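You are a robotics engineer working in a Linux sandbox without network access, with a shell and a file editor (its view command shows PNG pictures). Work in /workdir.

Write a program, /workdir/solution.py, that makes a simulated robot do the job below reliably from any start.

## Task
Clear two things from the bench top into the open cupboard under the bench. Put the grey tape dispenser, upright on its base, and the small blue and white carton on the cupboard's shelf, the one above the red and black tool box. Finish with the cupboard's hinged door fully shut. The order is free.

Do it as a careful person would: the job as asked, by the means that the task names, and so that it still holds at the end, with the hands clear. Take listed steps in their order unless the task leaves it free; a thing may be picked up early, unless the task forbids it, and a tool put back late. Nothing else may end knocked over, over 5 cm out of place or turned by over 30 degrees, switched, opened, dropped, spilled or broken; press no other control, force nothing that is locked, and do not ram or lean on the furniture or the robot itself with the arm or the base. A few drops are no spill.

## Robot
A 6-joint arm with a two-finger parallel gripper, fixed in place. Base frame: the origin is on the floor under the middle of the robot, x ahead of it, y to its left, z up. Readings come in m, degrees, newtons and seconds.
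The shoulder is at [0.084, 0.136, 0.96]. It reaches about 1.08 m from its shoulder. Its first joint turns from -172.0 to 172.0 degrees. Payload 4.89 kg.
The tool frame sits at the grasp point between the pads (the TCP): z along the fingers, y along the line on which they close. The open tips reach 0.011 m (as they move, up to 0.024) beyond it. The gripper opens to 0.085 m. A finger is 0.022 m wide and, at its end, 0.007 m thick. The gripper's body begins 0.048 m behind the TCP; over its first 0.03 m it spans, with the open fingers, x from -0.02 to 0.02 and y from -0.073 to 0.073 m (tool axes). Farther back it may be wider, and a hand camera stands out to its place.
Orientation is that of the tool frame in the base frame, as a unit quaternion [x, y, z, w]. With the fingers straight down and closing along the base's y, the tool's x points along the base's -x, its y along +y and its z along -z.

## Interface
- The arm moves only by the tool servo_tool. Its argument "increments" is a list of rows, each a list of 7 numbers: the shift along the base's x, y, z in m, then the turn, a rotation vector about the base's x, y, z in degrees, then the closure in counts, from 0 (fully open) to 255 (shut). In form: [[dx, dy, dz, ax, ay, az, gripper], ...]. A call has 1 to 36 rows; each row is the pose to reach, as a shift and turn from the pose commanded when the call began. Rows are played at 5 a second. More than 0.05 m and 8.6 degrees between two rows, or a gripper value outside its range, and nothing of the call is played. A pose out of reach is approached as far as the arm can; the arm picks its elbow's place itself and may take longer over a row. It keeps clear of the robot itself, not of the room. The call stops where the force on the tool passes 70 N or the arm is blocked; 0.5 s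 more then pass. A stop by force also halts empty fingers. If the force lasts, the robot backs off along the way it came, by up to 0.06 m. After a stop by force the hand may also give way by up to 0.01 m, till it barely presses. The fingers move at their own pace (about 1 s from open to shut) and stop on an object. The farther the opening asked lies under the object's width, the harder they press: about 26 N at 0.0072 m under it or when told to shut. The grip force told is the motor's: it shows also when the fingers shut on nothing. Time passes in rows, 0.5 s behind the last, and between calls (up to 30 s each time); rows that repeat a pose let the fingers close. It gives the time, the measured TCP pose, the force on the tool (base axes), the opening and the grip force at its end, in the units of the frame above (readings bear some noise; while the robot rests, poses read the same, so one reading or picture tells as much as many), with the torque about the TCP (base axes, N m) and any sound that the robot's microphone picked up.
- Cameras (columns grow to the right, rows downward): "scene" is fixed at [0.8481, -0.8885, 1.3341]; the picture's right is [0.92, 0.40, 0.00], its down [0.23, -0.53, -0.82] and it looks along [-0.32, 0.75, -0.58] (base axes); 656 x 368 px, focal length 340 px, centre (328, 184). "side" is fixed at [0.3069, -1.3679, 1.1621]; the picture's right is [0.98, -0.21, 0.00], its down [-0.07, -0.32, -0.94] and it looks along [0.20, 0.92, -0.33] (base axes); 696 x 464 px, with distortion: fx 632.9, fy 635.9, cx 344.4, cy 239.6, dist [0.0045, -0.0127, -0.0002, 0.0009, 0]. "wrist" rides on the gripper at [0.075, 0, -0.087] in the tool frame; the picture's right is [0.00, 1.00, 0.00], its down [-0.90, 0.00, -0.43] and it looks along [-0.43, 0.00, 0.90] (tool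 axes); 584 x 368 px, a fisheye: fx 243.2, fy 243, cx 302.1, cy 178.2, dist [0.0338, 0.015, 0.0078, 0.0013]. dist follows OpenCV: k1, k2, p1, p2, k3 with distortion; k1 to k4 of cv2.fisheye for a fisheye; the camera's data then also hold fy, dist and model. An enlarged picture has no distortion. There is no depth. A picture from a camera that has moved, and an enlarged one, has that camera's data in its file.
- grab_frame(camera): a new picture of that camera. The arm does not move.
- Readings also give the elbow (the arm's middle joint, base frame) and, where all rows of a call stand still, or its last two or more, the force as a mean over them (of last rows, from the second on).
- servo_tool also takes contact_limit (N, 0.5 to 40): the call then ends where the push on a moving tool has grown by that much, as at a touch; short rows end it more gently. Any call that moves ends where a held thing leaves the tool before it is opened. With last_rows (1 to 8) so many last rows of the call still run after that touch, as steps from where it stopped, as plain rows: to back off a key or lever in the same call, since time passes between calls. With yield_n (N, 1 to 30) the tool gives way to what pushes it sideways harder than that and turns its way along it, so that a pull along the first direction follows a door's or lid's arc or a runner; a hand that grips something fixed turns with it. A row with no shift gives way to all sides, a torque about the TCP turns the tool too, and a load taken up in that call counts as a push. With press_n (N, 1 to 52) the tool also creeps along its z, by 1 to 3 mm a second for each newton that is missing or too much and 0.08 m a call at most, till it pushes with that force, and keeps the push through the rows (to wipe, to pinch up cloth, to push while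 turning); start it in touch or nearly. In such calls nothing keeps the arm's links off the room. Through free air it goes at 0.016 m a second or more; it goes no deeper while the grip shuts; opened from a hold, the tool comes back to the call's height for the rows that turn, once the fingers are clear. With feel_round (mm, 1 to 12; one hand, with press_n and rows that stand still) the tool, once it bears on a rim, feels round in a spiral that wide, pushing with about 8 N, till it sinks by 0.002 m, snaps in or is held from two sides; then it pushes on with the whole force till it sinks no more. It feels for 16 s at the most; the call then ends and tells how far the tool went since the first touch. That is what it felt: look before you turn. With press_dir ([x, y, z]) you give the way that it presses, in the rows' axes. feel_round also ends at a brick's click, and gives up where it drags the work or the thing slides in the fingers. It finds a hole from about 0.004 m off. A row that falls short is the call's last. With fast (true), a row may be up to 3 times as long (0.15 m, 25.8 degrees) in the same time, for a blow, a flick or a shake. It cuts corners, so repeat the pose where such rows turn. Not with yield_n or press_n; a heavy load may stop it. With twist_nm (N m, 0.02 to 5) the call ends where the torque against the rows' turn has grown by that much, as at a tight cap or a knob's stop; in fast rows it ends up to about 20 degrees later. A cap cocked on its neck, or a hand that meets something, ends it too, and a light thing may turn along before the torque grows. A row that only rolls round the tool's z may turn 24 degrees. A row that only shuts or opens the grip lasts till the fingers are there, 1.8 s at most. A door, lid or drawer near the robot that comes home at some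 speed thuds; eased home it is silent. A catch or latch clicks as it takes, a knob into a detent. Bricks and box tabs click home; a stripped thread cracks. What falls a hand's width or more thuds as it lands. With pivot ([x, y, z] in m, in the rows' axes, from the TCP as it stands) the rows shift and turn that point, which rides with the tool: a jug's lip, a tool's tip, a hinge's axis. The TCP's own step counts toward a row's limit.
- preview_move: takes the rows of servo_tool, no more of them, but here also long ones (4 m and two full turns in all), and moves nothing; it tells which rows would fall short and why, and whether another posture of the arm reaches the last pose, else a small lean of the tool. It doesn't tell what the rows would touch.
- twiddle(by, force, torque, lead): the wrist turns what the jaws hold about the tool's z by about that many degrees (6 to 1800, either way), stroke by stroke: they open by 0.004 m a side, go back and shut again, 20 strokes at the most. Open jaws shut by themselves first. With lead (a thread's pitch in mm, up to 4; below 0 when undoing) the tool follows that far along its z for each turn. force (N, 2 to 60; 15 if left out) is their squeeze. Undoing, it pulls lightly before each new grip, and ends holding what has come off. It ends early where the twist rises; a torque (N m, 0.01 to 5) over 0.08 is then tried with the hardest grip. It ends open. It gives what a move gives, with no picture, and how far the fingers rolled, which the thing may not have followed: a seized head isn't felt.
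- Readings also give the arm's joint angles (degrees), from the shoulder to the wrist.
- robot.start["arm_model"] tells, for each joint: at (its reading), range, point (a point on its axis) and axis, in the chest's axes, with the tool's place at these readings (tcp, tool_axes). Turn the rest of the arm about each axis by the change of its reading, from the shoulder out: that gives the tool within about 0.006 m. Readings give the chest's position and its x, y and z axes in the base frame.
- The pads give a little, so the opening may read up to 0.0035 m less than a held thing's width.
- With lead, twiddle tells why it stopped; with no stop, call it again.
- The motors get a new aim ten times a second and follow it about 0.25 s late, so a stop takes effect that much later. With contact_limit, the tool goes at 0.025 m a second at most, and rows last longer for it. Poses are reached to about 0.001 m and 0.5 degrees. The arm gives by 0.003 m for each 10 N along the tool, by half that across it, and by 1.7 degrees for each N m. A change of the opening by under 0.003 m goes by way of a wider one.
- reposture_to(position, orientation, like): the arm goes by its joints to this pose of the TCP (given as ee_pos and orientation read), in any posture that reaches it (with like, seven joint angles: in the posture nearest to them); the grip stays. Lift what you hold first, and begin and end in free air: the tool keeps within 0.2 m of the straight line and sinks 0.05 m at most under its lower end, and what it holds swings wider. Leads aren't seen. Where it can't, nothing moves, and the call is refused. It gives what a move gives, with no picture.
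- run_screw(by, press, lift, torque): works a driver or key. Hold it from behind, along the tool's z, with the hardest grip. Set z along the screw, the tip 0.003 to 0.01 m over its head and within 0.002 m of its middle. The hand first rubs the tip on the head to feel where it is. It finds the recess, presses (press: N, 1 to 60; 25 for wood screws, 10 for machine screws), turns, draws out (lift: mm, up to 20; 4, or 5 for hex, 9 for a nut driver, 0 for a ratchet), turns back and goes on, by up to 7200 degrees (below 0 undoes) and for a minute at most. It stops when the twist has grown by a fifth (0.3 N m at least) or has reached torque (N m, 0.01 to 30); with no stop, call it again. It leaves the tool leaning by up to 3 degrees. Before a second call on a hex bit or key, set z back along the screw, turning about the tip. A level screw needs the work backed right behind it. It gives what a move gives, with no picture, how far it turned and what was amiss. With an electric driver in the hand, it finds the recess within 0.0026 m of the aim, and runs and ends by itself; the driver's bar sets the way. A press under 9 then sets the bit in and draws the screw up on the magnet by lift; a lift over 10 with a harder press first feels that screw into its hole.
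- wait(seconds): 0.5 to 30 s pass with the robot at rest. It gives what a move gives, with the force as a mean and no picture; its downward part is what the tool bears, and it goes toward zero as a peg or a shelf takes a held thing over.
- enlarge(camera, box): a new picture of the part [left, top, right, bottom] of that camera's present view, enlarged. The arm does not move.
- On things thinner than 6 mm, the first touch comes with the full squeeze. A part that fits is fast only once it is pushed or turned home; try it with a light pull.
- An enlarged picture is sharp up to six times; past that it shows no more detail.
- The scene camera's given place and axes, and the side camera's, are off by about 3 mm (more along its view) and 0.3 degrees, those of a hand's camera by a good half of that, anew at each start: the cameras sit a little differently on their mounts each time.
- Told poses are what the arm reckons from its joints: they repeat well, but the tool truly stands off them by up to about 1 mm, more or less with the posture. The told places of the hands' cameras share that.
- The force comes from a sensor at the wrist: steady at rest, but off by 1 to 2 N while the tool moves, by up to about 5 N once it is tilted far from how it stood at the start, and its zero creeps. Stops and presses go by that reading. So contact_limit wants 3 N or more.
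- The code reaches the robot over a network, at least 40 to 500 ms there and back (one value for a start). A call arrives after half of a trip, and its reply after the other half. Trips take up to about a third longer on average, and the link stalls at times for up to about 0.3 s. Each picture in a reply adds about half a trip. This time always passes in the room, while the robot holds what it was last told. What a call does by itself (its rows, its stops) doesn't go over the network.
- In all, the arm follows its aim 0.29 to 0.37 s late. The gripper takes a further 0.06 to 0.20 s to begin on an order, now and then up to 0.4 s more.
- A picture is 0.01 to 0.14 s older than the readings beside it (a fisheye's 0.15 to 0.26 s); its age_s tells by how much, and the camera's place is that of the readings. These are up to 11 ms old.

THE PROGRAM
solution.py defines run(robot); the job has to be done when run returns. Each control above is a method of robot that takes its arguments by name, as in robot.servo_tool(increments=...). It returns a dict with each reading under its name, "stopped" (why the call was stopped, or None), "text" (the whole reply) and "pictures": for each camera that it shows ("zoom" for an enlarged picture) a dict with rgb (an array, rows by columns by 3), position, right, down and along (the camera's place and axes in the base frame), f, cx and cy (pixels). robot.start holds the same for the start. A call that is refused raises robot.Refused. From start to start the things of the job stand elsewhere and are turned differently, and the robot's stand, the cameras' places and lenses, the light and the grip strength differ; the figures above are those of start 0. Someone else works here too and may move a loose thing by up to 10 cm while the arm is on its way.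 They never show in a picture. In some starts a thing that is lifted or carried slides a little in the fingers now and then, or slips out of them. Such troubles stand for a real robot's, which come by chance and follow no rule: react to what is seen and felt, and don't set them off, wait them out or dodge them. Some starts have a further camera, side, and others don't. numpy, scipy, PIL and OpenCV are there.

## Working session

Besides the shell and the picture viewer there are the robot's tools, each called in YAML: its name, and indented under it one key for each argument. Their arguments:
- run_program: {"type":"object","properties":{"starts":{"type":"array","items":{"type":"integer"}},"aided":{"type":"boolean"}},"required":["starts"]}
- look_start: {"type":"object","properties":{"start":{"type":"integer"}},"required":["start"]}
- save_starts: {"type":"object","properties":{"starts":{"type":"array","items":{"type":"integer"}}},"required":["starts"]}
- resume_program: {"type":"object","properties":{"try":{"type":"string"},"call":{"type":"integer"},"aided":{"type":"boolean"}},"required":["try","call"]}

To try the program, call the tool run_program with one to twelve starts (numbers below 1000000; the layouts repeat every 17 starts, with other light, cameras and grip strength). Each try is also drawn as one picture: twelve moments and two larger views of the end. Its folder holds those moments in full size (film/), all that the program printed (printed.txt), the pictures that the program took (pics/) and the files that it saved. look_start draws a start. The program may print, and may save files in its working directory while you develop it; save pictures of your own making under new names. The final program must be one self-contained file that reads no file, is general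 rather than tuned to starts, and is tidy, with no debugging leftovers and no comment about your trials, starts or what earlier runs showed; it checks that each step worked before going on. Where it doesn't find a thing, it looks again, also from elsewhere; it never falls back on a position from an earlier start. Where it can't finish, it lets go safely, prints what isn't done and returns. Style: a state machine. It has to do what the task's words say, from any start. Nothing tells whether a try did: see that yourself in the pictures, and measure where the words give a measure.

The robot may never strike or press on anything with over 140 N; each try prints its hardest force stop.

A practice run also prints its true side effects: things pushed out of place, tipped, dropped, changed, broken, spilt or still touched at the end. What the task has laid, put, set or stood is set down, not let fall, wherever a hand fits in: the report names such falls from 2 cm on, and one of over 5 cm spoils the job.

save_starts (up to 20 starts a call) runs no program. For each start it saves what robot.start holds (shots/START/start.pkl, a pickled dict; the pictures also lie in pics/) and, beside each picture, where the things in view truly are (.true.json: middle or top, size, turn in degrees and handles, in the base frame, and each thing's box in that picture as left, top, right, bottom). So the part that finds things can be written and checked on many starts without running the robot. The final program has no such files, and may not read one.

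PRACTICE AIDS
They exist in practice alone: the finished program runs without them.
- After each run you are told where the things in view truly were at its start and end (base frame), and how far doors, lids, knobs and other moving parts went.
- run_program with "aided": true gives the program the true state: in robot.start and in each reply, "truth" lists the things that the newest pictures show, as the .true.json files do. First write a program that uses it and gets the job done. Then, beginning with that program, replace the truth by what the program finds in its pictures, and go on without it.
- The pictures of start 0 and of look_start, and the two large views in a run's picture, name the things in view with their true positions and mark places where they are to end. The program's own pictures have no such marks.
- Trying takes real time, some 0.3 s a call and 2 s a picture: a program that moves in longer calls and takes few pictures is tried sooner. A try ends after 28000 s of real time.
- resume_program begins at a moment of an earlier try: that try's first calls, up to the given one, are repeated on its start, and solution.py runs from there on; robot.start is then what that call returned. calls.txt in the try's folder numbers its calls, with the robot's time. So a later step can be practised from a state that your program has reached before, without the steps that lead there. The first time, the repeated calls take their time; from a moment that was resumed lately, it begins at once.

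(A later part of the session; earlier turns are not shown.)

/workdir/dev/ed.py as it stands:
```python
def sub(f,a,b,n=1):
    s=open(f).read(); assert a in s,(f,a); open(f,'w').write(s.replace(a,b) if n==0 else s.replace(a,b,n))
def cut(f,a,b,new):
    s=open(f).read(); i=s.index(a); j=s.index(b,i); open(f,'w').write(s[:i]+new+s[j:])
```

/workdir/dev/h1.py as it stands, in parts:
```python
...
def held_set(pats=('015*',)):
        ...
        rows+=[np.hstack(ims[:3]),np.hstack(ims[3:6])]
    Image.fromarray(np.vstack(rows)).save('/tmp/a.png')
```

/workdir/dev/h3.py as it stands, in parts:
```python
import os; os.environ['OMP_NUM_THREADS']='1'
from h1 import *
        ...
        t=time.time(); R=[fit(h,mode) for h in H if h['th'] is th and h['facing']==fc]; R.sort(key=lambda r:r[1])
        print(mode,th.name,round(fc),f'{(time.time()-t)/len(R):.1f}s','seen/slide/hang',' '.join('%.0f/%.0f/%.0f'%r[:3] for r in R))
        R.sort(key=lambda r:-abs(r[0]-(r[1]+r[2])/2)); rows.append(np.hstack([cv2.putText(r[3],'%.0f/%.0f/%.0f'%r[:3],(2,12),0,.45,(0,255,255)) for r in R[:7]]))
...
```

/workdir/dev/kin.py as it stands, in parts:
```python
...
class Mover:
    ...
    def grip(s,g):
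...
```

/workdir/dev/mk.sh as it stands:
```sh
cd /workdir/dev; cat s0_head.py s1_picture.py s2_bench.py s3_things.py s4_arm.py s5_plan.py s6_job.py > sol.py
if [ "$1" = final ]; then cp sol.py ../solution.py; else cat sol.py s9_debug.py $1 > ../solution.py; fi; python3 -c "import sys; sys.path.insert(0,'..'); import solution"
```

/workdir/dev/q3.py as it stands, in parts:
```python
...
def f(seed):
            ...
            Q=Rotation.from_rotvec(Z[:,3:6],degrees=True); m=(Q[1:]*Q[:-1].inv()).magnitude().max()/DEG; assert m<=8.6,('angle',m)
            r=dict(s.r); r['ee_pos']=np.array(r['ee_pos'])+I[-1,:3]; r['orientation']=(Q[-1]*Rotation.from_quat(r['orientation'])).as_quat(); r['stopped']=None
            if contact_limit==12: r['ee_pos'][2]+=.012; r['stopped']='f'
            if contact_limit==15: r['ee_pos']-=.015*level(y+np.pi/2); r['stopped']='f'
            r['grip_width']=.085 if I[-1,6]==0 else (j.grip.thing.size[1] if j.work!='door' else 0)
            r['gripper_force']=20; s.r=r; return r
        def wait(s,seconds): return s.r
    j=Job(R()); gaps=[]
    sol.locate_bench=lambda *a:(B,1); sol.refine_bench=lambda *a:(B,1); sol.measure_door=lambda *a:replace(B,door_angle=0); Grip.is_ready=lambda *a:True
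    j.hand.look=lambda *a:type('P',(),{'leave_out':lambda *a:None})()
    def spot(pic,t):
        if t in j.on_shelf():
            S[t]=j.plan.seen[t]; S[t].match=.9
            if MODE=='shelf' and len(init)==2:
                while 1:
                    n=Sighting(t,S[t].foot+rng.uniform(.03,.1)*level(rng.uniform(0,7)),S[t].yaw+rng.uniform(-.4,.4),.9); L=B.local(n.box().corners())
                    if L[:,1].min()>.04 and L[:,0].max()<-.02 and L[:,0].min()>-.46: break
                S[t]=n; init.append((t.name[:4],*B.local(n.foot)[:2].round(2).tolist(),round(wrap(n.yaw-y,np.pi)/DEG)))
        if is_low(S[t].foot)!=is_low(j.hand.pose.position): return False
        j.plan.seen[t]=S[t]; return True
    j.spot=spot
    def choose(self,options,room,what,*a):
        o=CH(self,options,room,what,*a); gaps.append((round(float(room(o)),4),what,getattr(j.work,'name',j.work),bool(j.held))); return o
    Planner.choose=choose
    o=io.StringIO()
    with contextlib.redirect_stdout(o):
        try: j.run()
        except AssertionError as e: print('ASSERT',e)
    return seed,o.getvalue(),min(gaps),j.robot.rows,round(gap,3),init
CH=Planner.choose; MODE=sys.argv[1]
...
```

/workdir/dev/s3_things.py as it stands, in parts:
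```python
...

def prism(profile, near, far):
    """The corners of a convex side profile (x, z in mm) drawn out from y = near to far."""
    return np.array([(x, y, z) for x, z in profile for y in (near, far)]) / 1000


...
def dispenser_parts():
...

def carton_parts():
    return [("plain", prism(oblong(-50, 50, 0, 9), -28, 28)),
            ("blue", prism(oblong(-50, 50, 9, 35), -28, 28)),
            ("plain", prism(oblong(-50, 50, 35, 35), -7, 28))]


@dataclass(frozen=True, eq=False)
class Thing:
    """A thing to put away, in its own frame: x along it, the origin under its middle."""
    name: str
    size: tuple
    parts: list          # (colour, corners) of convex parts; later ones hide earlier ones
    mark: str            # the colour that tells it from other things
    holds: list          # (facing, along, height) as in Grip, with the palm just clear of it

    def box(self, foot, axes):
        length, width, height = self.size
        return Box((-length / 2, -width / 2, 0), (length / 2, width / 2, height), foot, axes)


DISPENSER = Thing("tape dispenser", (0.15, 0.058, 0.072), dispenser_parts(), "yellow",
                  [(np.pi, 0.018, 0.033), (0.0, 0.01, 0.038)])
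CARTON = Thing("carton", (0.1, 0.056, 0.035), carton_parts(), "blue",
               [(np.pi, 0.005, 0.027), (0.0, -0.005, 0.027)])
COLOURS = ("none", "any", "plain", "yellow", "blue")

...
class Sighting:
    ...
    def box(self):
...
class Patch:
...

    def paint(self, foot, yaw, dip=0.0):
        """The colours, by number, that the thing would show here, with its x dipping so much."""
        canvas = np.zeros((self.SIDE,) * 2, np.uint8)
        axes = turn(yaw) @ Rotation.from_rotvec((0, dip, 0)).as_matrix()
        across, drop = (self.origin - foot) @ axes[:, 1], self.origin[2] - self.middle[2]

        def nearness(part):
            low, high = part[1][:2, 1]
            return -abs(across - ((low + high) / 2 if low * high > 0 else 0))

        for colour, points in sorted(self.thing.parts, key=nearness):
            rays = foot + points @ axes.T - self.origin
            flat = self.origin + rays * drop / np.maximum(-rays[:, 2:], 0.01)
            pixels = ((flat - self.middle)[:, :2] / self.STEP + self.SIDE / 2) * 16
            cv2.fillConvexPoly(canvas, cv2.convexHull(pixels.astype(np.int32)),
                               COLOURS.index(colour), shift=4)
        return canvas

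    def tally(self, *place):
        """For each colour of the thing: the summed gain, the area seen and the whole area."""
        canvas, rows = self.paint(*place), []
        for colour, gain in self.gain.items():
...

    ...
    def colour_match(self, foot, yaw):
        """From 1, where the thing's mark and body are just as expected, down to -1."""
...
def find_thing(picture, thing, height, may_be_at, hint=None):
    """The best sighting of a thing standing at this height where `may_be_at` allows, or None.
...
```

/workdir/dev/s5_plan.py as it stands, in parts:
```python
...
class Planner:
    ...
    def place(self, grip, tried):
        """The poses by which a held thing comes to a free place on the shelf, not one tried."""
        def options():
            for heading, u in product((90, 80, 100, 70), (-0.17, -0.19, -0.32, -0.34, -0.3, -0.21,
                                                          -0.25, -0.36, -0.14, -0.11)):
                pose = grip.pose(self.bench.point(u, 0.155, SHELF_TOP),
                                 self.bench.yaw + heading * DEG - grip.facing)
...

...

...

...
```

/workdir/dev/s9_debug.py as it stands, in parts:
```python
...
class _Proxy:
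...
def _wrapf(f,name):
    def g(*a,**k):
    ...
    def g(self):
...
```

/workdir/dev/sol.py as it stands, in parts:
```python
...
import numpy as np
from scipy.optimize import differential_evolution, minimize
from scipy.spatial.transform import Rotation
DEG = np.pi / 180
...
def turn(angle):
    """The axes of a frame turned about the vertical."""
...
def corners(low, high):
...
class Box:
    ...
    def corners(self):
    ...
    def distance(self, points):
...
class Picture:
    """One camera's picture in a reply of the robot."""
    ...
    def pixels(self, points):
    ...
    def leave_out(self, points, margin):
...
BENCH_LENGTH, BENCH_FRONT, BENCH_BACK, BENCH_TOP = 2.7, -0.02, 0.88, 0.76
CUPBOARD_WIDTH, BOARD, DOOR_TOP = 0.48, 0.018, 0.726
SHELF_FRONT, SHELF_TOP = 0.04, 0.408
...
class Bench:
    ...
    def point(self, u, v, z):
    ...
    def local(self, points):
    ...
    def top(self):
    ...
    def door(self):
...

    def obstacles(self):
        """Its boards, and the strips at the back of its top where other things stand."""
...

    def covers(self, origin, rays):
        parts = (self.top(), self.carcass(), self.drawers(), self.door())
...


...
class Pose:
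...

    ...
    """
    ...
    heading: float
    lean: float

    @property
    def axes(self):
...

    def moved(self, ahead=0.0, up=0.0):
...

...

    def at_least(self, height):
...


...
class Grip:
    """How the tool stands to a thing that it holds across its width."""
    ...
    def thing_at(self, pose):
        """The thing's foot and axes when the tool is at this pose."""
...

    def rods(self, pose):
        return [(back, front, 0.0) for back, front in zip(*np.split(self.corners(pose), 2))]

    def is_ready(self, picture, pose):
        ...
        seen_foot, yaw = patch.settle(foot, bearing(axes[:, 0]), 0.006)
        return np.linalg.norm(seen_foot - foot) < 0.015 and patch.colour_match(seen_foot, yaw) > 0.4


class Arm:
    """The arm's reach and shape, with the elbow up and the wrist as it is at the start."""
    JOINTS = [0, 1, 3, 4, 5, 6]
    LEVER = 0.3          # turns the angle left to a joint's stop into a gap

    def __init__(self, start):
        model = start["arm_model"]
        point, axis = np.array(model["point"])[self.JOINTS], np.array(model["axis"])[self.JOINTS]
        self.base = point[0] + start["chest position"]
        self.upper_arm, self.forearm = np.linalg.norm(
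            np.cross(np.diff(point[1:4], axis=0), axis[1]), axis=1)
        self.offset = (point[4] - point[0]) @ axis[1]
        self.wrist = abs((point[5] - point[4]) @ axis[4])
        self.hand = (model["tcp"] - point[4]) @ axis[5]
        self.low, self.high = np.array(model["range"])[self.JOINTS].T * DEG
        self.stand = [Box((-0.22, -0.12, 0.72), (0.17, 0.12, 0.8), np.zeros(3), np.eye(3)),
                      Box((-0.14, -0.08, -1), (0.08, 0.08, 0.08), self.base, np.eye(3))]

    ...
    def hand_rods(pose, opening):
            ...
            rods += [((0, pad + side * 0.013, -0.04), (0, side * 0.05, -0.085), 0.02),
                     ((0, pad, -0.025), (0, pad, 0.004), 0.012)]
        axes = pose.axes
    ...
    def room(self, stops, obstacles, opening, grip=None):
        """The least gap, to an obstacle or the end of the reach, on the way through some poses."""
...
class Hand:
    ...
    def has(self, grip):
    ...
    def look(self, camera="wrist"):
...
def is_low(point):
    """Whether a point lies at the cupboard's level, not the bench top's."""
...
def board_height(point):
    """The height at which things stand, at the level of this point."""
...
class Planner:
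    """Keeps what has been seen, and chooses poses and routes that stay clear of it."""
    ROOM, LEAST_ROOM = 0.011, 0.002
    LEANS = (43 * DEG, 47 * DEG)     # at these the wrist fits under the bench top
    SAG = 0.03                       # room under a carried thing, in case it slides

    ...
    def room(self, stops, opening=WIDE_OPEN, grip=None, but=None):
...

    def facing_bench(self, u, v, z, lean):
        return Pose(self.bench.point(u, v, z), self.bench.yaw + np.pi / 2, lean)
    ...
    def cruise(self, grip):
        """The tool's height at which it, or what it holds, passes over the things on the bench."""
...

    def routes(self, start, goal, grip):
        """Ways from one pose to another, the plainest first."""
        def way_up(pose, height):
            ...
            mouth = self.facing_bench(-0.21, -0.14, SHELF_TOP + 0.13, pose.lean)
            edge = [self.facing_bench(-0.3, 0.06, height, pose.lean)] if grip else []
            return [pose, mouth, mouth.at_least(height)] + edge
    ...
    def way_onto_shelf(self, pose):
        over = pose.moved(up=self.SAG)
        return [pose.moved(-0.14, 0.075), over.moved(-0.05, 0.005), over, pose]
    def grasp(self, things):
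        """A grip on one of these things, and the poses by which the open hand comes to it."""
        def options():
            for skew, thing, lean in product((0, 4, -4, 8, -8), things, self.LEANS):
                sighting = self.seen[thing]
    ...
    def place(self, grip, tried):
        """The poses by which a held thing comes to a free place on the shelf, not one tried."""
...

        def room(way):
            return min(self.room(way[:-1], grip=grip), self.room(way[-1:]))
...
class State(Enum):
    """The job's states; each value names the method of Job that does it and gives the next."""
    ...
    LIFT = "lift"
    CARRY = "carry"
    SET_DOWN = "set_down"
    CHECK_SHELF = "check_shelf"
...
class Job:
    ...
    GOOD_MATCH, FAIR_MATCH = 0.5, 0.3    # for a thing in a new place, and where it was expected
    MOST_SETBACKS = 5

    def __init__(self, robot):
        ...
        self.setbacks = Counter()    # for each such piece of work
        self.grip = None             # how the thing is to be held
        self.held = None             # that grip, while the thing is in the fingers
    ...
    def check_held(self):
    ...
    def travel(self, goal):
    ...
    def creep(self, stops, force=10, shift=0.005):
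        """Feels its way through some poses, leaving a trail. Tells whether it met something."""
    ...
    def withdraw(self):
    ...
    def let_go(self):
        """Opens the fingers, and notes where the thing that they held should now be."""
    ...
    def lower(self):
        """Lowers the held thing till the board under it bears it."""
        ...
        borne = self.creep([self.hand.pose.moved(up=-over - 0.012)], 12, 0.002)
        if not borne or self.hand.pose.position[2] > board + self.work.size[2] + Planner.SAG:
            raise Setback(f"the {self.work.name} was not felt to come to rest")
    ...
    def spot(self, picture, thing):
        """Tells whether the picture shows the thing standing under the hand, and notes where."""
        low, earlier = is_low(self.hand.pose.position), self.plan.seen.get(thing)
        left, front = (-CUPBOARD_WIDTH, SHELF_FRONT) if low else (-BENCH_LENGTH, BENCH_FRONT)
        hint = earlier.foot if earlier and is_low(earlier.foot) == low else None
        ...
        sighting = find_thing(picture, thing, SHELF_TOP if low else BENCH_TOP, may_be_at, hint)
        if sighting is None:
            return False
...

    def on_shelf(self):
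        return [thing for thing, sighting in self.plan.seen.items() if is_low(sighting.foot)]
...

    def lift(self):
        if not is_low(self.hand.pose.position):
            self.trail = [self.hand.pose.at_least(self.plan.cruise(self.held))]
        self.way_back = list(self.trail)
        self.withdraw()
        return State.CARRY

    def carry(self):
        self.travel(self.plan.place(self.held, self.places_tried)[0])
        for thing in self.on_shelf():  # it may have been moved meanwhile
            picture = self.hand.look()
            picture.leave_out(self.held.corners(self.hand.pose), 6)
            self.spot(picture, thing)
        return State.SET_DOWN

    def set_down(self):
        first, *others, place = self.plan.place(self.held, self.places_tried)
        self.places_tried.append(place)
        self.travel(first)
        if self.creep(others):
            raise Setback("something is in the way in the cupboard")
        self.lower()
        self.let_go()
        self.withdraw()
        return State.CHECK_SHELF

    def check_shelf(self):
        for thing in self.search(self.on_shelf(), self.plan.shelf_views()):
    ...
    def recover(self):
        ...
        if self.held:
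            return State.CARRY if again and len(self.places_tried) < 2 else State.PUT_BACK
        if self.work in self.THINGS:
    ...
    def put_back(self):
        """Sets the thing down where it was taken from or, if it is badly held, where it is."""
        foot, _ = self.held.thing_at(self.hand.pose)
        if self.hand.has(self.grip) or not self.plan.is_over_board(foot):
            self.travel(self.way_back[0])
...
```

View /tmp/edge.png

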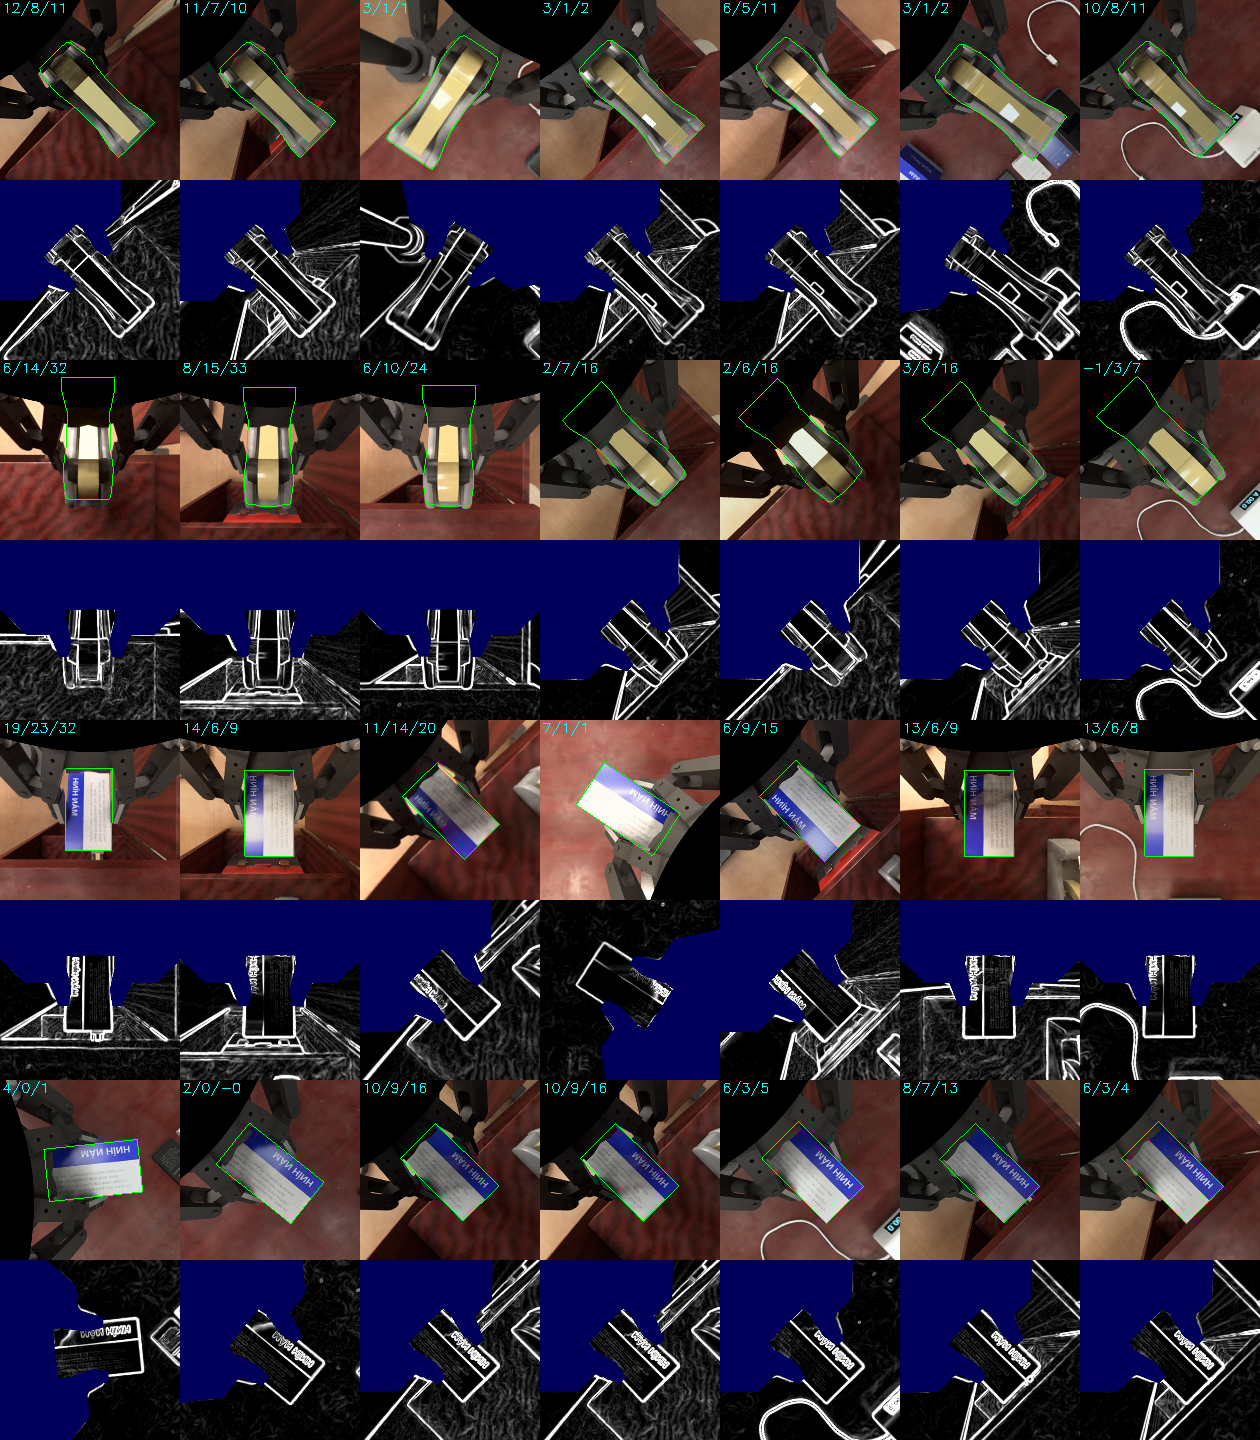

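```bash
cd /workdir/dev; cat > h4.py <<'E'
import os; os.environ['OMP_NUM_THREADS']='1'
from h1 import *
import time,sys
from scipy.ndimage import map_coordinates
H=held_set(('015*','014*'))
def ridges(profile,*ys):
    P=np.array(profile,float); x=np.arange(P[0,0],P[-1,0],3); z=np.interp(x,*P.T)
    return np.vstack([np.c_[x,np.full(len(x),y),z] for y in ys])/1000
E={CARTON:ridges([(-50,35),(50,35)],-28,-7,28),
   DISPENSER:np.vstack([ridges([(-67,57),(24,72),(40,70),(51,63)],-9.5,9.5)]*1+[ridges([(-73,56),(-60,57),(-48,32),(-5,35),(24,50),(36,49),(62,36)],-28,28)])}
def fit(h,mode):
    th=h['th']; hold=[x for x in th.holds if x[0]==h['facing']][0]; g=Grip(th,th.size[1],*hold,h['pose'].lean)
    pic=Picture(h['r'],'wrist')
    L=np.log(cv2.GaussianBlur(pic.rgb,(0,0),float(mode))+20); gm=np.sqrt(abs(np.gradient(L,axis=1)).max(2))*pic.usable
    def pts(x):
        f,a=replace(g,height=g.height+x[0],lean=g.lean+x[1]).thing_at(h['pose']); P=E[th]+np.outer(x[2]+x[3]*E[th][:,0],(0,1,0)); return pic.pixels(f+P@a.T)
    U=np.float32(pic.usable)
    def mis(x):
        p=pts(x).T[::-1]; return -map_coordinates(gm,p,order=1).sum()/(map_coordinates(U,p,order=1).sum()+1)
    r=differential_evolution(mis,[(-.008,.04),(-.35,.35),(-.003,.003),(-.02,.02)],popsize=12,maxiter=40,tol=0,seed=0,polish=False); x=r.x
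    im=pic.rgb.astype(np.uint8).copy()
    for p in pts(x): cv2.circle(im,tuple(np.rint(p).astype(int).tolist()),1,(0,255,0),-1)
    c=replace(g,height=g.height+x[0],lean=g.lean+x[1]).corners(h['pose'])-h['pose'].position
    z0=th.size[2]/2-g.height
    return np.array([(z0-c[:,2].mean())*1000,(z0-h['rel'][2])*1000,x[1]/DEG,h['t']['tilt'],(-c[:,2].min()-h['hang'])*1000]),h['id'],im[40:340,210:390]
for mode in sys.argv[1:]:
  rows=[]
  for th in(DISPENSER,CARTON):
    for fc in(np.pi,0):
        t=time.time(); R=[fit(h,mode) for h in H if h['th'] is th and h['facing']==fc]
        print(mode,th.name,round(fc),f'{(time.time()-t)/len(R):.1f}s','slide seen/true, tilt seen/true'); last=''
        for r in R:
            k=r[1].split('#')[0]; print(('\n' if last else '')+'   '+k if k!=last else '','%.0f/%.0f,%.0f/%.0f'%tuple(r[0][:4]),end=''); last=k
        print('\n   hang err',np.percentile([r[0][4] for r in R],[0,50,100]).round())
        R.sort(key=lambda r:-abs(r[0][4])); rows.append(np.hstack([cv2.putText(r[2].copy(),'%.0f/%.0f,%.0f/%.0f'%tuple(r[0][:4]),(2,12),0,.45,(0,255,255)) for r in R[:7]]))
  Image.fromarray(np.vstack(rows)).save(f'/tmp/a.png')
E
python3 h4.py 1.5
```

```text
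1.5 tape dispenser 3 0.8s slide seen/true, tilt seen/true
   015/1 -0/1,2/0 7/8,4/3 6/8,6/3 5/7,5/2 5/8,6/2
   015/13 1/3,6/4 2/4,6/4 1/3,5/4 3/6,8/6 3/6,8/6
   015/54 -1/1,2/0 -0/2,1/0 -1/1,2/0 -1/2,2/0 4/7,5/3
   015/55 -1/1,2/0 -3/-2,2/1 -3/-2,1/2 -3/-1,0/2 -3/-2,-0/2 -3/-1,-0/2
   015/6 -3/0,2/1 -2/1,3/0 2/5,6/4 6/10,9/7 6/10,9/7
   hang err [-4. -0.  2.]
1.5 tape dispenser 0 0.6s slide seen/true, tilt seen/true
   015/15 -2/4,5/5 0/4,-0/4 6/10,-8/11 12/15,-14/15 13/14,-15/15
   015/49 3/1,-1/0 6/5,-5/5 5/5,-4/5 7/5,-6/5 7/5,-6/5
   015/53 -3/-0,1/0 0/3,-3/3 3/7,-7/8 4/6,-9/8 4/6,-8/8
   hang err [-10.  -2.   4.]
1.5 carton 3 0.5s slide seen/true, tilt seen/true
   015/13 -2/-0,3/0 1/1,-1/0 8/6,-4/2 6/6,-4/2 8/6,-5/2 7/6,-3/2 7/6,-3/2
   015/15 2/1,1/0 25/23,-9/11 11/23,10/11 30/28,-12/11 11/28,16/11 13/28,13/11
   015/49 5/1,1/0 12/6,-4/3 12/6,-5/4 7/6,2/4 6/6,2/4 6/5,3/4
   015/54 3/6,3/4 8/6,-4/4 7/6,-4/4 8/9,0/7 8/9,1/6 8/9,1/6
   015/55 1/0,1/0 9/7,-6/4 5/7,-0/4 18/14,-10/8 16/14,-8/8 16/14,-8/8
   015/6 2/1,0/1 -2/0,2/0 -3/1,2/1 1/4,-1/1 4/3,-5/2 1/3,-1/2
   014/53 16/15,-11/10
   014/54 10/19,10/8
   014/56 4/1,1/0
   014/57 1/-0,-1/0
   hang err [-14.   1.   7.]
1.5 carton 0 0.4s slide seen/true, tilt seen/true
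   015/1 1/0,-1/0 7/8,-3/6 6/7,-2/6 9/7,-5/6 11/9,-6/7 11/9,-6/7
   015/53 1/0,-1/1 3/3,-1/2 1/3,-1/2 3/3,-3/2 6/7,-2/6 6/7,-2/6
   014/52 2/1,-1/0
   hang err [-6.  0.  2.]
```

```bash
cd /workdir/dev; sed -i 's|gm=np.sqrt(abs(np.gradient(L,axis=1)).max(2))\*pic.usable|gm=(np.sqrt(abs(np.gradient(L,axis=1)).max(2))-float(mode))*pic.usable|; s|(0,0),float(mode))+20|(0,0),1.5)+20|; s|return -map_coordinates(gm,p,order=1).sum()/.*|return -map_coordinates(gm,p,order=1).sum()|' h4.py; python3 h4.py 0.15; python3 h4.py 0.05 0.1 0.2| grep 'hang\|slide'
```

```text
0.15 tape dispenser 3 0.4s slide seen/true, tilt seen/true
   015/1 0/1,2/0 7/8,3/3 7/8,4/3 6/7,4/2 5/8,6/2
   015/13 1/3,7/4 1/4,7/4 1/3,5/4 3/6,8/6 3/6,8/6
   015/54 -1/1,2/0 -0/2,2/0 -1/1,3/0 -1/2,3/0 4/7,6/3
   015/55 -1/1,3/0 -3/-2,2/1 -3/-2,1/2 -4/-1,1/2 -3/-2,1/2 -4/-1,0/2
   015/6 -2/0,3/1 -2/1,3/0 2/5,7/4 6/10,9/7 6/10,9/7
   hang err [-4.  0.  3.]
0.15 tape dispenser 0 0.3s slide seen/true, tilt seen/true
   015/15 0/4,1/5 0/4,-1/4 6/10,-8/11 13/15,-16/15 13/14,-15/15
   015/49 4/1,-2/0 6/5,-5/5 6/5,-5/5 8/5,-7/5 8/5,-8/5
   015/53 -2/-0,-1/0 -1/3,-2/3 3/7,-6/8 6/6,-10/8 6/6,-10/8
   hang err [-9. -1.  8.]
0.15 carton 3 0.2s slide seen/true, tilt seen/true
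   015/13 -2/-0,3/0 -2/1,3/0 9/6,-6/2 8/6,-7/2 8/6,-6/2 8/6,-5/2 8/6,-5/2
   015/15 6/1,-4/0 25/23,-9/11 25/23,-13/11 31/28,-12/11 31/28,-13/11 32/28,-13/11
   015/49 9/1,-6/0 13/6,-7/3 12/6,-7/4 13/6,-7/4 13/6,-7/4 13/5,-7/4
   015/54 8/6,-5/4 10/6,-6/4 9/6,-6/4 13/9,-8/7 13/9,-7/6 13/9,-7/6
   015/55 -1/0,4/0 10/7,-7/4 9/7,-7/4 18/14,-14/8 17/14,-12/8 17/14,-11/8
   015/6 -2/1,6/1 -2/0,4/0 -3/1,3/1 4/4,-6/1 4/3,-5/2 4/3,-5/2
   014/53 16/15,-10/10
   014/54 23/19,-11/8
   014/56 8/1,-5/0
   014/57 -2/-0,4/0
   hang err [-1.  5. 13.]
0.15 carton 0 0.2s slide seen/true, tilt seen/true
   015/1 2/0,-3/0 9/8,-6/6 8/7,-7/6 9/7,-7/6 13/9,-10/7 13/9,-10/7
   015/53 1/0,-2/1 3/3,-1/2 2/3,-1/2 6/3,-7/2 10/7,-8/6 10/7,-8/6
   014/52 4/1,-4/0
   hang err [-1.  4.  7.]
0.05 tape dispenser 3 0.4s slide seen/true, tilt seen/true
   hang err [-4.  1.  3.]
0.05 tape dispenser 0 0.2s slide seen/true, tilt seen/true
   hang err [-9. -1.  9.]
0.05 carton 3 0.2s slide seen/true, tilt seen/true
   hang err [-1.  6. 27.]
0.05 carton 0 0.2s slide seen/true, tilt seen/true
   hang err [ 2.  7. 19.]
0.1 tape dispenser 3 0.2s slide seen/true, tilt seen/true
   hang err [-4.  0.  3.]
0.1 tape dispenser 0 0.2s slide seen/true, tilt seen/true
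   hang err [-9. -1.  8.]
0.1 carton 3 0.2s slide seen/true, tilt seen/true
   hang err [-1.  6. 18.]
0.1 carton 0 0.3s slide seen/true, tilt seen/true
   hang err [-1.  6. 19.]
0.2 tape dispenser 3 0.2s slide seen/true, tilt seen/true
   hang err [-4.  0.  3.]
0.2 tape dispenser 0 0.2s slide seen/true, tilt seen/true
   hang err [-9. -1.  8.]
0.2 carton 3 0.2s slide seen/true, tilt seen/true
   hang err [-1.  4. 12.]
0.2 carton 0 0.4s slide seen/true, tilt seen/true
   hang err [-1.  4.  7.]
```

```bash
cd /workdir/dev; python3 - <<'E'
from ed import *
cut('h4.py',"    L=np.log(","    def pts","""    B=cv2.GaussianBlur(pic.rgb,(0,0),1.5); L=np.log(B+20) if 'log' in mode else B/150; gm=np.sqrt(abs(np.gradient(L,axis=1)).max(2))
    if 'mask' in mode: gm=(gm-.2)*pic.usable
""")
sub('h4.py',"ridges([(-50,35),(50,35)],-28,-7,28)","ridges([(-int(os.environ['X']),35),(int(os.environ['X'])+1,35)],-28,-7,28)")
sub('h4.py',"print('\\n   hang err',","print('\\n   slide err',np.percentile([r[0][0]-r[0][1] for r in R],[0,50,100]).round(),'hang err',")
E
for x in 48 39; do echo X $x; X=$x python3 h4.py log lin linmask | grep 'err\|seen' | paste - - | sed 's/slide seen.true, tilt seen.true//'; done
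```

```text
X 48
log tape dispenser 3 0.2s 	   slide err [-5. -0.  1.] hang err [-2. -0.  1.]
log tape dispenser 0 0.2s 	   slide err [-4.  0.  5.] hang err [-9.  2. 10.]
log carton 3 0.3s 	   slide err [0. 3. 7.] hang err [-1.  4. 10.]
log carton 0 0.2s 	   slide err [1. 2. 3.] hang err [3. 4. 6.]
lin tape dispenser 3 0.2s 	   slide err [-2.  0.  2.] hang err [-1.  1.  3.]
lin tape dispenser 0 0.2s 	   slide err [-2.  0.  5.] hang err [-8.  1.  9.]
lin carton 3 0.2s 	   slide err [1. 4. 8.] hang err [-2.  4. 12.]
lin carton 0 0.2s 	   slide err [2. 4. 4.] hang err [2. 4. 6.]
linmask tape dispenser 3 0.2s 	   slide err [-3. -1.  1.] hang err [-2.  1.  3.]
linmask tape dispenser 0 0.2s 	   slide err [-2.  1.  4.] hang err [-3.  1.  8.]
linmask carton 3 0.2s 	   slide err [-1.  4.  8.] hang err [-1.  4. 11.]
linmask carton 0 0.2s 	   slide err [-2.  3.  6.] hang err [-1.  2.  8.]
X 39
log tape dispenser 3 0.3s 	   slide err [-5. -0.  1.] hang err [-2. -0.  1.]
log tape dispenser 0 0.3s 	   slide err [-4.  0.  5.] hang err [-9.  2. 10.]
log carton 3 0.3s 	   slide err [0. 3. 7.] hang err [0. 4. 9.]
log carton 0 0.3s 	   slide err [1. 2. 3.] hang err [3. 4. 6.]
lin tape dispenser 3 0.3s 	   slide err [-2.  0.  2.] hang err [-1.  1.  3.]
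lin tape dispenser 0 0.2s 	   slide err [-2.  0.  5.] hang err [-8.  1.  9.]
lin carton 3 0.2s 	   slide err [1. 4. 8.] hang err [1. 4. 9.]
lin carton 0 0.2s 	   slide err [2. 3. 4.] hang err [1. 3. 6.]
linmask tape dispenser 3 0.2s 	   slide err [-3. -1.  1.] hang err [-2.  1.  3.]
linmask tape dispenser 0 0.2s 	   slide err [-2.  1.  4.] hang err [-3.  1.  8.]
linmask carton 3 0.2s 	   slide err [-5.  3.  8.] hang err [ 1.  4. 11.]
linmask carton 0 0.2s 	   slide err [-2.  1.  6.] hang err [-3.  1.  8.]
```

```bash
cd /workdir/dev; python3 - <<'E'
from ed import *
# revert the dip in Patch
sub('s3_things.py','''    def paint(self, foot, yaw, dip=0.0):
        """The colours, by number, that the thing would show here, with its x dipping so much."""
        canvas = np.zeros((self.SIDE,) * 2, np.uint8)
        axes = turn(yaw) @ Rotation.from_rotvec((0, dip, 0)).as_matrix()
''','''    def paint(self, foot, yaw):
        """The colours, by number, that the thing would show standing here."""
        canvas, axes = np.zeros((self.SIDE,) * 2, np.uint8), turn(yaw)
''')
sub('s3_things.py',"def tally(self, *place):","def tally(self, foot, yaw):")
sub('s3_things.py',"self.paint(*place), []","self.paint(foot, yaw), []")
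sub('s3_things.py','''def prism(profile, near, far):
    """The corners of a convex side profile (x, z in mm) drawn out from y = near to far."""
    return np.array([(x, y, z) for x, z in profile for y in (near, far)]) / 1000
''','''def prism(profile, *sides):
    """The points of a side profile (x, z in mm), at each of these y."""
    return np.array([(x, y, z) for x, z in profile for y in sides]) / 1000


def dotted(*profile):
    return [(x, np.interp(x, *zip(*profile))) for x in range(profile[0][0], profile[-1][0], 3)]
''')
sub('s3_things.py','''def carton_parts():''','''def dispenser_edges():
    tape = dotted((-67, 57), (24, 72), (40, 70), (51, 63))
    wall = dotted((-73, 56), (-60, 57), (-48, 32), (-5, 35), (24, 50), (36, 49), (62, 36))
    return np.vstack([prism(tape, -9.5, 9.5), prism(wall, -28, 28)])


def carton_parts():''')
sub('s3_things.py','''@dataclass(frozen=True, eq=False)
class Thing:''','''def carton_edges():
    return prism(dotted((-48, 35), (49, 35)), -27.3, -7, 27.3)


@dataclass(frozen=True, eq=False)
class Thing:''')
sub('s3_things.py','''    mark: str            #''','''    edges: np.ndarray    # points on the lengthwise edges that show from above
    mark: str            #''')
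cut('s3_things.py','DISPENSER = Thing(','COLOURS =','''DISPENSER = Thing("tape dispenser", (0.15, 0.058, 0.072), dispenser_parts(), dispenser_edges(),
                  "yellow", [(np.pi, 0.018, 0.033), (0.0, 0.01, 0.038)])
CARTON = Thing("carton", (0.1, 0.056, 0.035), carton_parts(), carton_edges(),
               "blue", [(np.pi, 0.005, 0.025), (0.0, -0.005, 0.025)])
''')
sub('s0_head.py',"from scipy.optimize","from scipy.ndimage import map_coordinates\nfrom scipy.optimize")
cut('s2_bench.py','    def obstacles(self):','    def covers','''    def clutter(self):
        """The strips at the back of its top where other things stand."""
        return [self.box((-0.55, 0.38, BENCH_TOP), (0, BENCH_BACK, BENCH_TOP + 0.08)),
                self.box((-BENCH_LENGTH, 0.5, BENCH_TOP), (0, BENCH_BACK, BENCH_TOP + 0.15))]

    def obstacles(self):
        left = -CUPBOARD_WIDTH
        return [self.top(), self.door(), *self.clutter(),
                self.box((left, BOARD, 0), (left + BOARD, BENCH_BACK, BENCH_TOP)),
                self.box((-BOARD, BOARD, 0), (0, BENCH_BACK, BENCH_TOP)),
                self.box((left, SHELF_FRONT - 0.01, 0), (0, BENCH_BACK, SHELF_TOP))]

''')
sub('s4_arm.py','''    def rods(self, pose):
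        return [(back''','''    def lowest(self, pose):
        return self.corners(pose)[:, 2].min()

    def rods(self, pose):
        return [(back''')
sub('s4_arm.py','''patch.colour_match(seen_foot, yaw) > 0.4
''','''patch.colour_match(seen_foot, yaw) > 0.4

    def as_seen(self, picture, pose):
        """This grip with the slide and the tilt that the held thing's edges show in a picture."""
        slope = np.gradient(cv2.GaussianBlur(picture.rgb, (0, 0), 1.5), axis=1)
        contrast = np.sqrt(abs(slope).max(axis=2))

        def changed(slide, tilt):
            return replace(self, height=self.height + slide, lean=self.lean + tilt)

        def misfit(values):
            slide, tilt, aside, skew = values
            foot, axes = changed(slide, tilt).thing_at(pose)
            points = foot + (self.thing.edges @ turn(skew) + (0, aside, 0)) @ axes.T
            return -map_coordinates(contrast, picture.pixels(points).T[::-1], order=1).sum()

        bounds = [(-0.008, 0.04), (-20 * DEG, 20 * DEG), (-0.004, 0.004), (-1.2 * DEG, 1.2 * DEG)]
        best = differential_evolution(misfit, bounds, maxiter=40, tol=0, polish=False, seed=0)
        return changed(*best.x[:2])
''')
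sub('s4_arm.py',"    lean: float\n\n    def pose(self, foot, yaw):","    lean: float          # the tool's, when the thing is level\n\n    def pose(self, foot, yaw):")
sub('s4_arm.py',"(0, pad, 0.004), 0.012)","(0, pad, 0.002), 0.012)")
# planner
sub('s5_plan.py',"    LEANS = (43 * DEG, 47 * DEG)     # at these the wrist fits under the bench top\n    SAG = 0.03                       # room","    LEANS = (43 * DEG, 47 * DEG, 52 * DEG)   # at these the wrist fits under the bench top\n    SAG = 0.03                               # room")
sub('s5_plan.py',"over = pose.moved(up=self.SAG)","over = pose.moved(up=0.02)")
sub('s5_plan.py','''    def facing_bench(self''','''    def may_stand_at(self, point):
        """Whether a point lies over the shelf, or over the free part of the bench top."""
        u, v, _ = self.bench.local(point)
        if is_low(point):
            return -CUPBOARD_WIDTH < u < 0 and SHELF_FRONT - 0.015 < v < BENCH_BACK
        free = all(strip.distance(point) > 0.001 for strip in self.bench.clutter())
        return free and u < 0 and BENCH_FRONT - 0.015 < v < BENCH_BACK

    def facing_bench(self''')
sub('s5_plan.py','''    def routes(self, start''','''    def at_edge(self, height, lean):
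        """The last pose over the bench top on the way to the cupboard."""
        return self.facing_bench(-0.3, 0.06, height, lean)

    def routes(self, start''')
sub('s5_plan.py',"[self.facing_bench(-0.3, 0.06, height, pose.lean)]","[self.at_edge(height, pose.lean)]")
cut('s5_plan.py','''        def options():
            for heading, u''','''        def room(way):''','''        sides = (-0.17, -0.19, -0.32, -0.34, -0.3, -0.21, -0.25, -0.36, -0.14, -0.11)
        leans = sorted(self.LEANS, key=lambda lean: abs(lean - grip.lean))
        shallow = SHELF_FRONT + grip.thing.size[0] / 2 + 0.025
        reaches = [(0.155, leans[0])] + [(shallow, lean) for lean in leans]

        def options():
            for heading, (v, lean), u in product((90, 80, 100, 70), reaches, sides):
                yaw = self.bench.yaw + heading * DEG - grip.facing
                pose = replace(grip.pose(self.bench.point(u, v, SHELF_TOP), yaw), lean=lean)
                pose = pose.moved(up=SHELF_TOP - grip.lowest(pose))
                if all(np.linalg.norm(pose.position - old.position) > 0.05 for old in tried):
                    yield self.way_onto_shelf(pose)

''')
# job
sub('s6_job.py','''    CARRY = "carry"
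''','''    CARRY_TO_EDGE = "carry_to_edge"
    CARRY_TO_SHELF = "carry_to_shelf"
''')
sub('s6_job.py',"    MOST_SETBACKS = 5\n","    MOST_SLIDE = 0.01                    # in the fingers, before a thing is gripped anew\n    MOST_SETBACKS, MOST_REGRIPS = 5, 2\n")
sub('s6_job.py',"        self.grip = None    ","        self.regrips = Counter()     # for each thing\n        self.grip = None    ")
sub('s6_job.py',"self.hand.pose.position[2] > board + self.work.size[2] + Planner.SAG:","self.held.lowest(self.hand.pose) > board + Planner.SAG:")
cut('s6_job.py',"        left, front = (-CUP","        if sighting is None","""        hint = earlier.foot if earlier and board_height(earlier.foot) == board else None
        sighting = find_thing(picture, thing, board, self.plan.may_stand_at, hint)
""")
sub('s6_job.py',"low, earlier = is_low(self.hand.pose.position), self","board, earlier = board_height(self.hand.pose.position), self")
sub('s6_job.py','''    def on_shelf(self):''','''    def look_at_held(self):
        """Notes how the thing now hangs in the fingers. Gives the picture of what lies round it."""
        picture = self.hand.look()
        self.check_held()
        self.held = self.grip.as_seen(picture, self.hand.pose)
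        picture.leave_out(self.held.corners(self.hand.pose), 6)
        return picture

    def is_over_board(self):
        return self.plan.is_over_board(self.held.thing_at(self.hand.pose)[0])

    def on_shelf(self):''')
cut('s6_job.py',"    def lift(self):","    def set_down",'''    def lift(self):
        in_cupboard = is_low(self.hand.pose.position)
        if not in_cupboard:
            self.trail = [self.hand.pose.at_least(self.plan.cruise(self.held))]
        self.way_back = list(self.trail)
        self.withdraw()
        return State.CARRY_TO_SHELF if in_cupboard else State.CARRY_TO_EDGE

    def carry_to_edge(self):
        """Lets the thing leave the bench top only if it still sits well in the fingers."""
        self.travel(self.plan.at_edge(self.plan.cruise(self.held), self.grip.lean))
        self.look_at_held()
        slid = self.held.height - self.grip.height > self.MOST_SLIDE
        if slid and self.regrips[self.work] < self.MOST_REGRIPS:
            print(f"CARRY_TO_EDGE: the {self.work.name} has slid in the fingers")
            self.regrips[self.work] += 1
            return State.PUT_BACK
        return State.CARRY_TO_SHELF

    def carry_to_shelf(self):
        self.travel(self.plan.place(self.held, self.places_tried)[0])
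        picture = self.look_at_held()
        for thing in self.on_shelf():  # it may have been moved meanwhile
            self.spot(picture, thing)
        return State.SET_DOWN

''')
sub('s6_job.py',"        if self.creep(others):\n","        if self.creep(others) and not self.is_over_board():\n")
sub('s6_job.py',"            return State.CARRY if again and len(self.places_tried) < 2 else State.PUT_BACK","            return State.CARRY_TO_SHELF if again and len(self.places_tried) < 3 else State.PUT_BACK")
cut('s6_job.py',"        foot, _ = self.held.thing_at(self.hand.pose)\n        if self.hand.has","        self.lower()\n        self.let_go()\n        self.withdraw()\n        return State.FIND_THINGS","""        if self.hand.has(self.grip) or not self.is_over_board():
            sag = self.grip.lowest(self.hand.pose) - self.held.lowest(self.hand.pose)
            first, *others = [pose.moved(up=sag) for pose in self.way_back]
            self.travel(first)
            self.creep(others)
""")
sub('s9_debug.py',"Grip.is_ready=","Grip.as_seen=_wrapf(Grip.as_seen,'as_seen')\nGrip.is_ready=")
# mock: random slides
sub('q3.py',"    j.spot=spot\n","""    j.spot=spot
    def as_seen(g,*a):
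        s=min(j.held.height-g.height+rng.exponential(float(os.environ.get('SL',.008))),.038 if g.thing is DISPENSER else .031)
        return replace(g,height=g.height+s,lean=g.lean+min(s*600,19)*DEG*(1 if g.thing is DISPENSER and g.facing else -1))
    Grip.as_seen=as_seen
""")
sub('q3.py',"return seed,o.getvalue(),","return seed,''.join(l for l in o.getvalue().splitlines(True) if 'has slid' not in l),")
E
bash mk.sh; awk 'length>100' sol.py; time SL=.012 timeout 560 python3 q3.py shelf 'range(120)' | cut -c1-260 | tail -16
```

```text
96 ['CARRY_TO_SHELF: no room for a place on the sh', 'Not done: the tape dispenser is not seen stan', 'SET_DOWN: no room for a place on the shelf'] (0.0115, 'a grasp', 'carton', False) 1415 0.098 [(-0.69, 0.13, -142), (-0.87, 0.09, -48), ('cart', -0.18, 0.17, 
112 ['CARRY_TO_SHELF: no room for a place on the sh', 'Not done: the tape dispenser is not seen stan', 'SET_DOWN: no room for a place on the shelf'] (0.0115, 'a grasp', 'carton', False) 1115 0.077 [(-0.62, 0.13, 102), (-0.8, 0.2, 33), ('cart', -0.15, 0.22, -76
12 ['Done.'] (0.0006, "the arm's way", 'tape dispenser', True) 1136 0.032 [(-0.59, 0.08, -35), (-0.75, 0.13, 94), ('tape', -0.11, 0.21, -88)]
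28 ['Done.'] (0.0006, "the arm's way", 'tape dispenser', True) 1802 0.148 [(-0.69, 0.07, 129), (-0.88, 0.27, -145), ('tape', -0.12, 0.16, -75)]
48 ['Done.'] (0.0006, "the arm's way", 'tape dispenser', True) 1709 0.097 [(-0.76, 0.16, -97), (-0.94, 0.1, -173), ('tape', -0.16, 0.19, 89)]
49 ['Done.'] (0.0006, "the arm's way", 'tape dispenser', True) 1121 0.018 [(-0.56, 0.05, -57), (-0.69, 0.11, -3), ('tape', -0.23, 0.18, -80)]
60 ['Done.'] (0.0006, "the arm's way", 'tape dispenser', True) 1747 0.225 [(-0.62, 0.22, 128), (-0.91, 0.05, 71), ('tape', -0.16, 0.22, -71)]
108 ['Done.'] (0.0006, "the arm's way", 'tape dispenser', True) 1807 0.148 [(-0.69, 0.07, 129), (-0.88, 0.27, -145), ('tape', -0.17, 0.19, 76)]
77 ['Done.'] (0.0022, "the arm's way", 'tape dispenser', True) 1353 0.224 [(-0.62, 0.22, 128), (-0.91, 0.05, 71), ('tape', -0.09, 0.13, -85)]
83 ['Done.'] (0.0031, "the arm's way", 'tape dispenser', True) 2366 0.224 [(-0.62, 0.22, 128), (-0.91, 0.05, 71), ('tape', -0.12, 0.2, -88)]
32 ['Done.'] (0.0035, "the arm's way", 'tape dispenser', True) 999 0.077 [(-0.62, 0.13, 102), (-0.8, 0.2, 33), ('tape', -0.21, 0.2, -88)]
62 ['Done.'] (0.0035, "the arm's way", 'tape dispenser', True) 1126 0.295 [(-0.59, 0.17, -133), (-0.97, 0.09, -64), ('tape', -0.12, 0.23, 77)]
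73 ['Done.'] (0.0035, "the arm's way", 'tape dispenser', True) 1180 0.098 [(-0.69, 0.13, -142), (-0.87, 0.09, -48), ('tape', -0.15, 0.23, 72)]
42 ['Done.'] (0.0039, "the arm's way", 'tape dispenser', True) 1267 0.129 [(-0.64, 0.19, 64), (-0.88, 0.24, -6), ('tape', -0.14, 0.2, -83)]
120 [ 792.  1151.5 2366. ]
real	1m5.928s
user	2m6.108s
sys	0m0.260s
```

```bash
cd /workdir/dev; python3 - <<'E'
from ed import *
sub('s5_plan.py',"    LEANS = (43 * DEG, 47 * DEG, 52 * DEG)   # at these the wrist fits under the bench top\n    SAG = 0.03                               # room","    LEANS = (43 * DEG, 47 * DEG)     # at these the wrist fits under the bench top\n    SAG = 0.03                       # room")
sub('s5_plan.py',"sorted(self.LEANS, key","sorted((*self.LEANS, 52 * DEG), key")
sub('s5_plan.py','''        """The poses by which a held thing comes to a free place on the shelf, not one tried."""
''','''        """The poses by which a held thing comes to a free place on the shelf, not one tried.

        If the thing hangs low, the hand gains headroom by reaching less far or leaning more.
        """
''')
sub('s6_job.py',"> board + Planner.SAG:","> board + 0.02:")
sub('q3.py',".038 if g.thing is DISPENSER else .031",".038 if g.thing is DISPENSER and g.facing else .03")
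E
bash mk.sh; cat > h5.py <<'E'
import os,sys; os.environ['OMP_NUM_THREADS']='1'
from h1 import *
H=held_set(sys.argv[1:])
for th in(DISPENSER,CARTON):
    for fc in(np.pi,0):
        E=[]
        for h in H:
            if h['th'] is th and h['facing']==fc:
                hold=[x for x in th.holds if x[0]==fc][0]; g=Grip(th,th.size[1],*hold,h['pose'].lean).as_seen(Picture(h['r'],'wrist'),h['pose']); c=g.corners(h['pose'])-h['pose'].position
                E.append([(h['rel'][2]-c[:,2].mean())*1000,(-c[:,2].min()-h['hang'])*1000])
                if abs(E[-1][0])>6: print('  ',h['id'],np.round(E[-1]))
        if E: print(th.name,round(fc),len(E),'slide err, hang err',np.percentile(E,[0,50,100],axis=0).T.round().tolist())
E
python3 h5.py '014*' '015*'
```

```text
tape dispenser 3 26 slide err, hang err [[-2.0, 0.0, 2.0], [-1.0, 1.0, 2.0]]
tape dispenser 0 15 slide err, hang err [[-2.0, -0.0, 5.0], [-5.0, 1.0, 9.0]]
carton 3 41 slide err, hang err [[-2.0, 1.0, 5.0], [-5.0, 1.0, 9.0]]
carton 0 13 slide err, hang err [[-0.0, 1.0, 2.0], [-1.0, 1.0, 4.0]]
```

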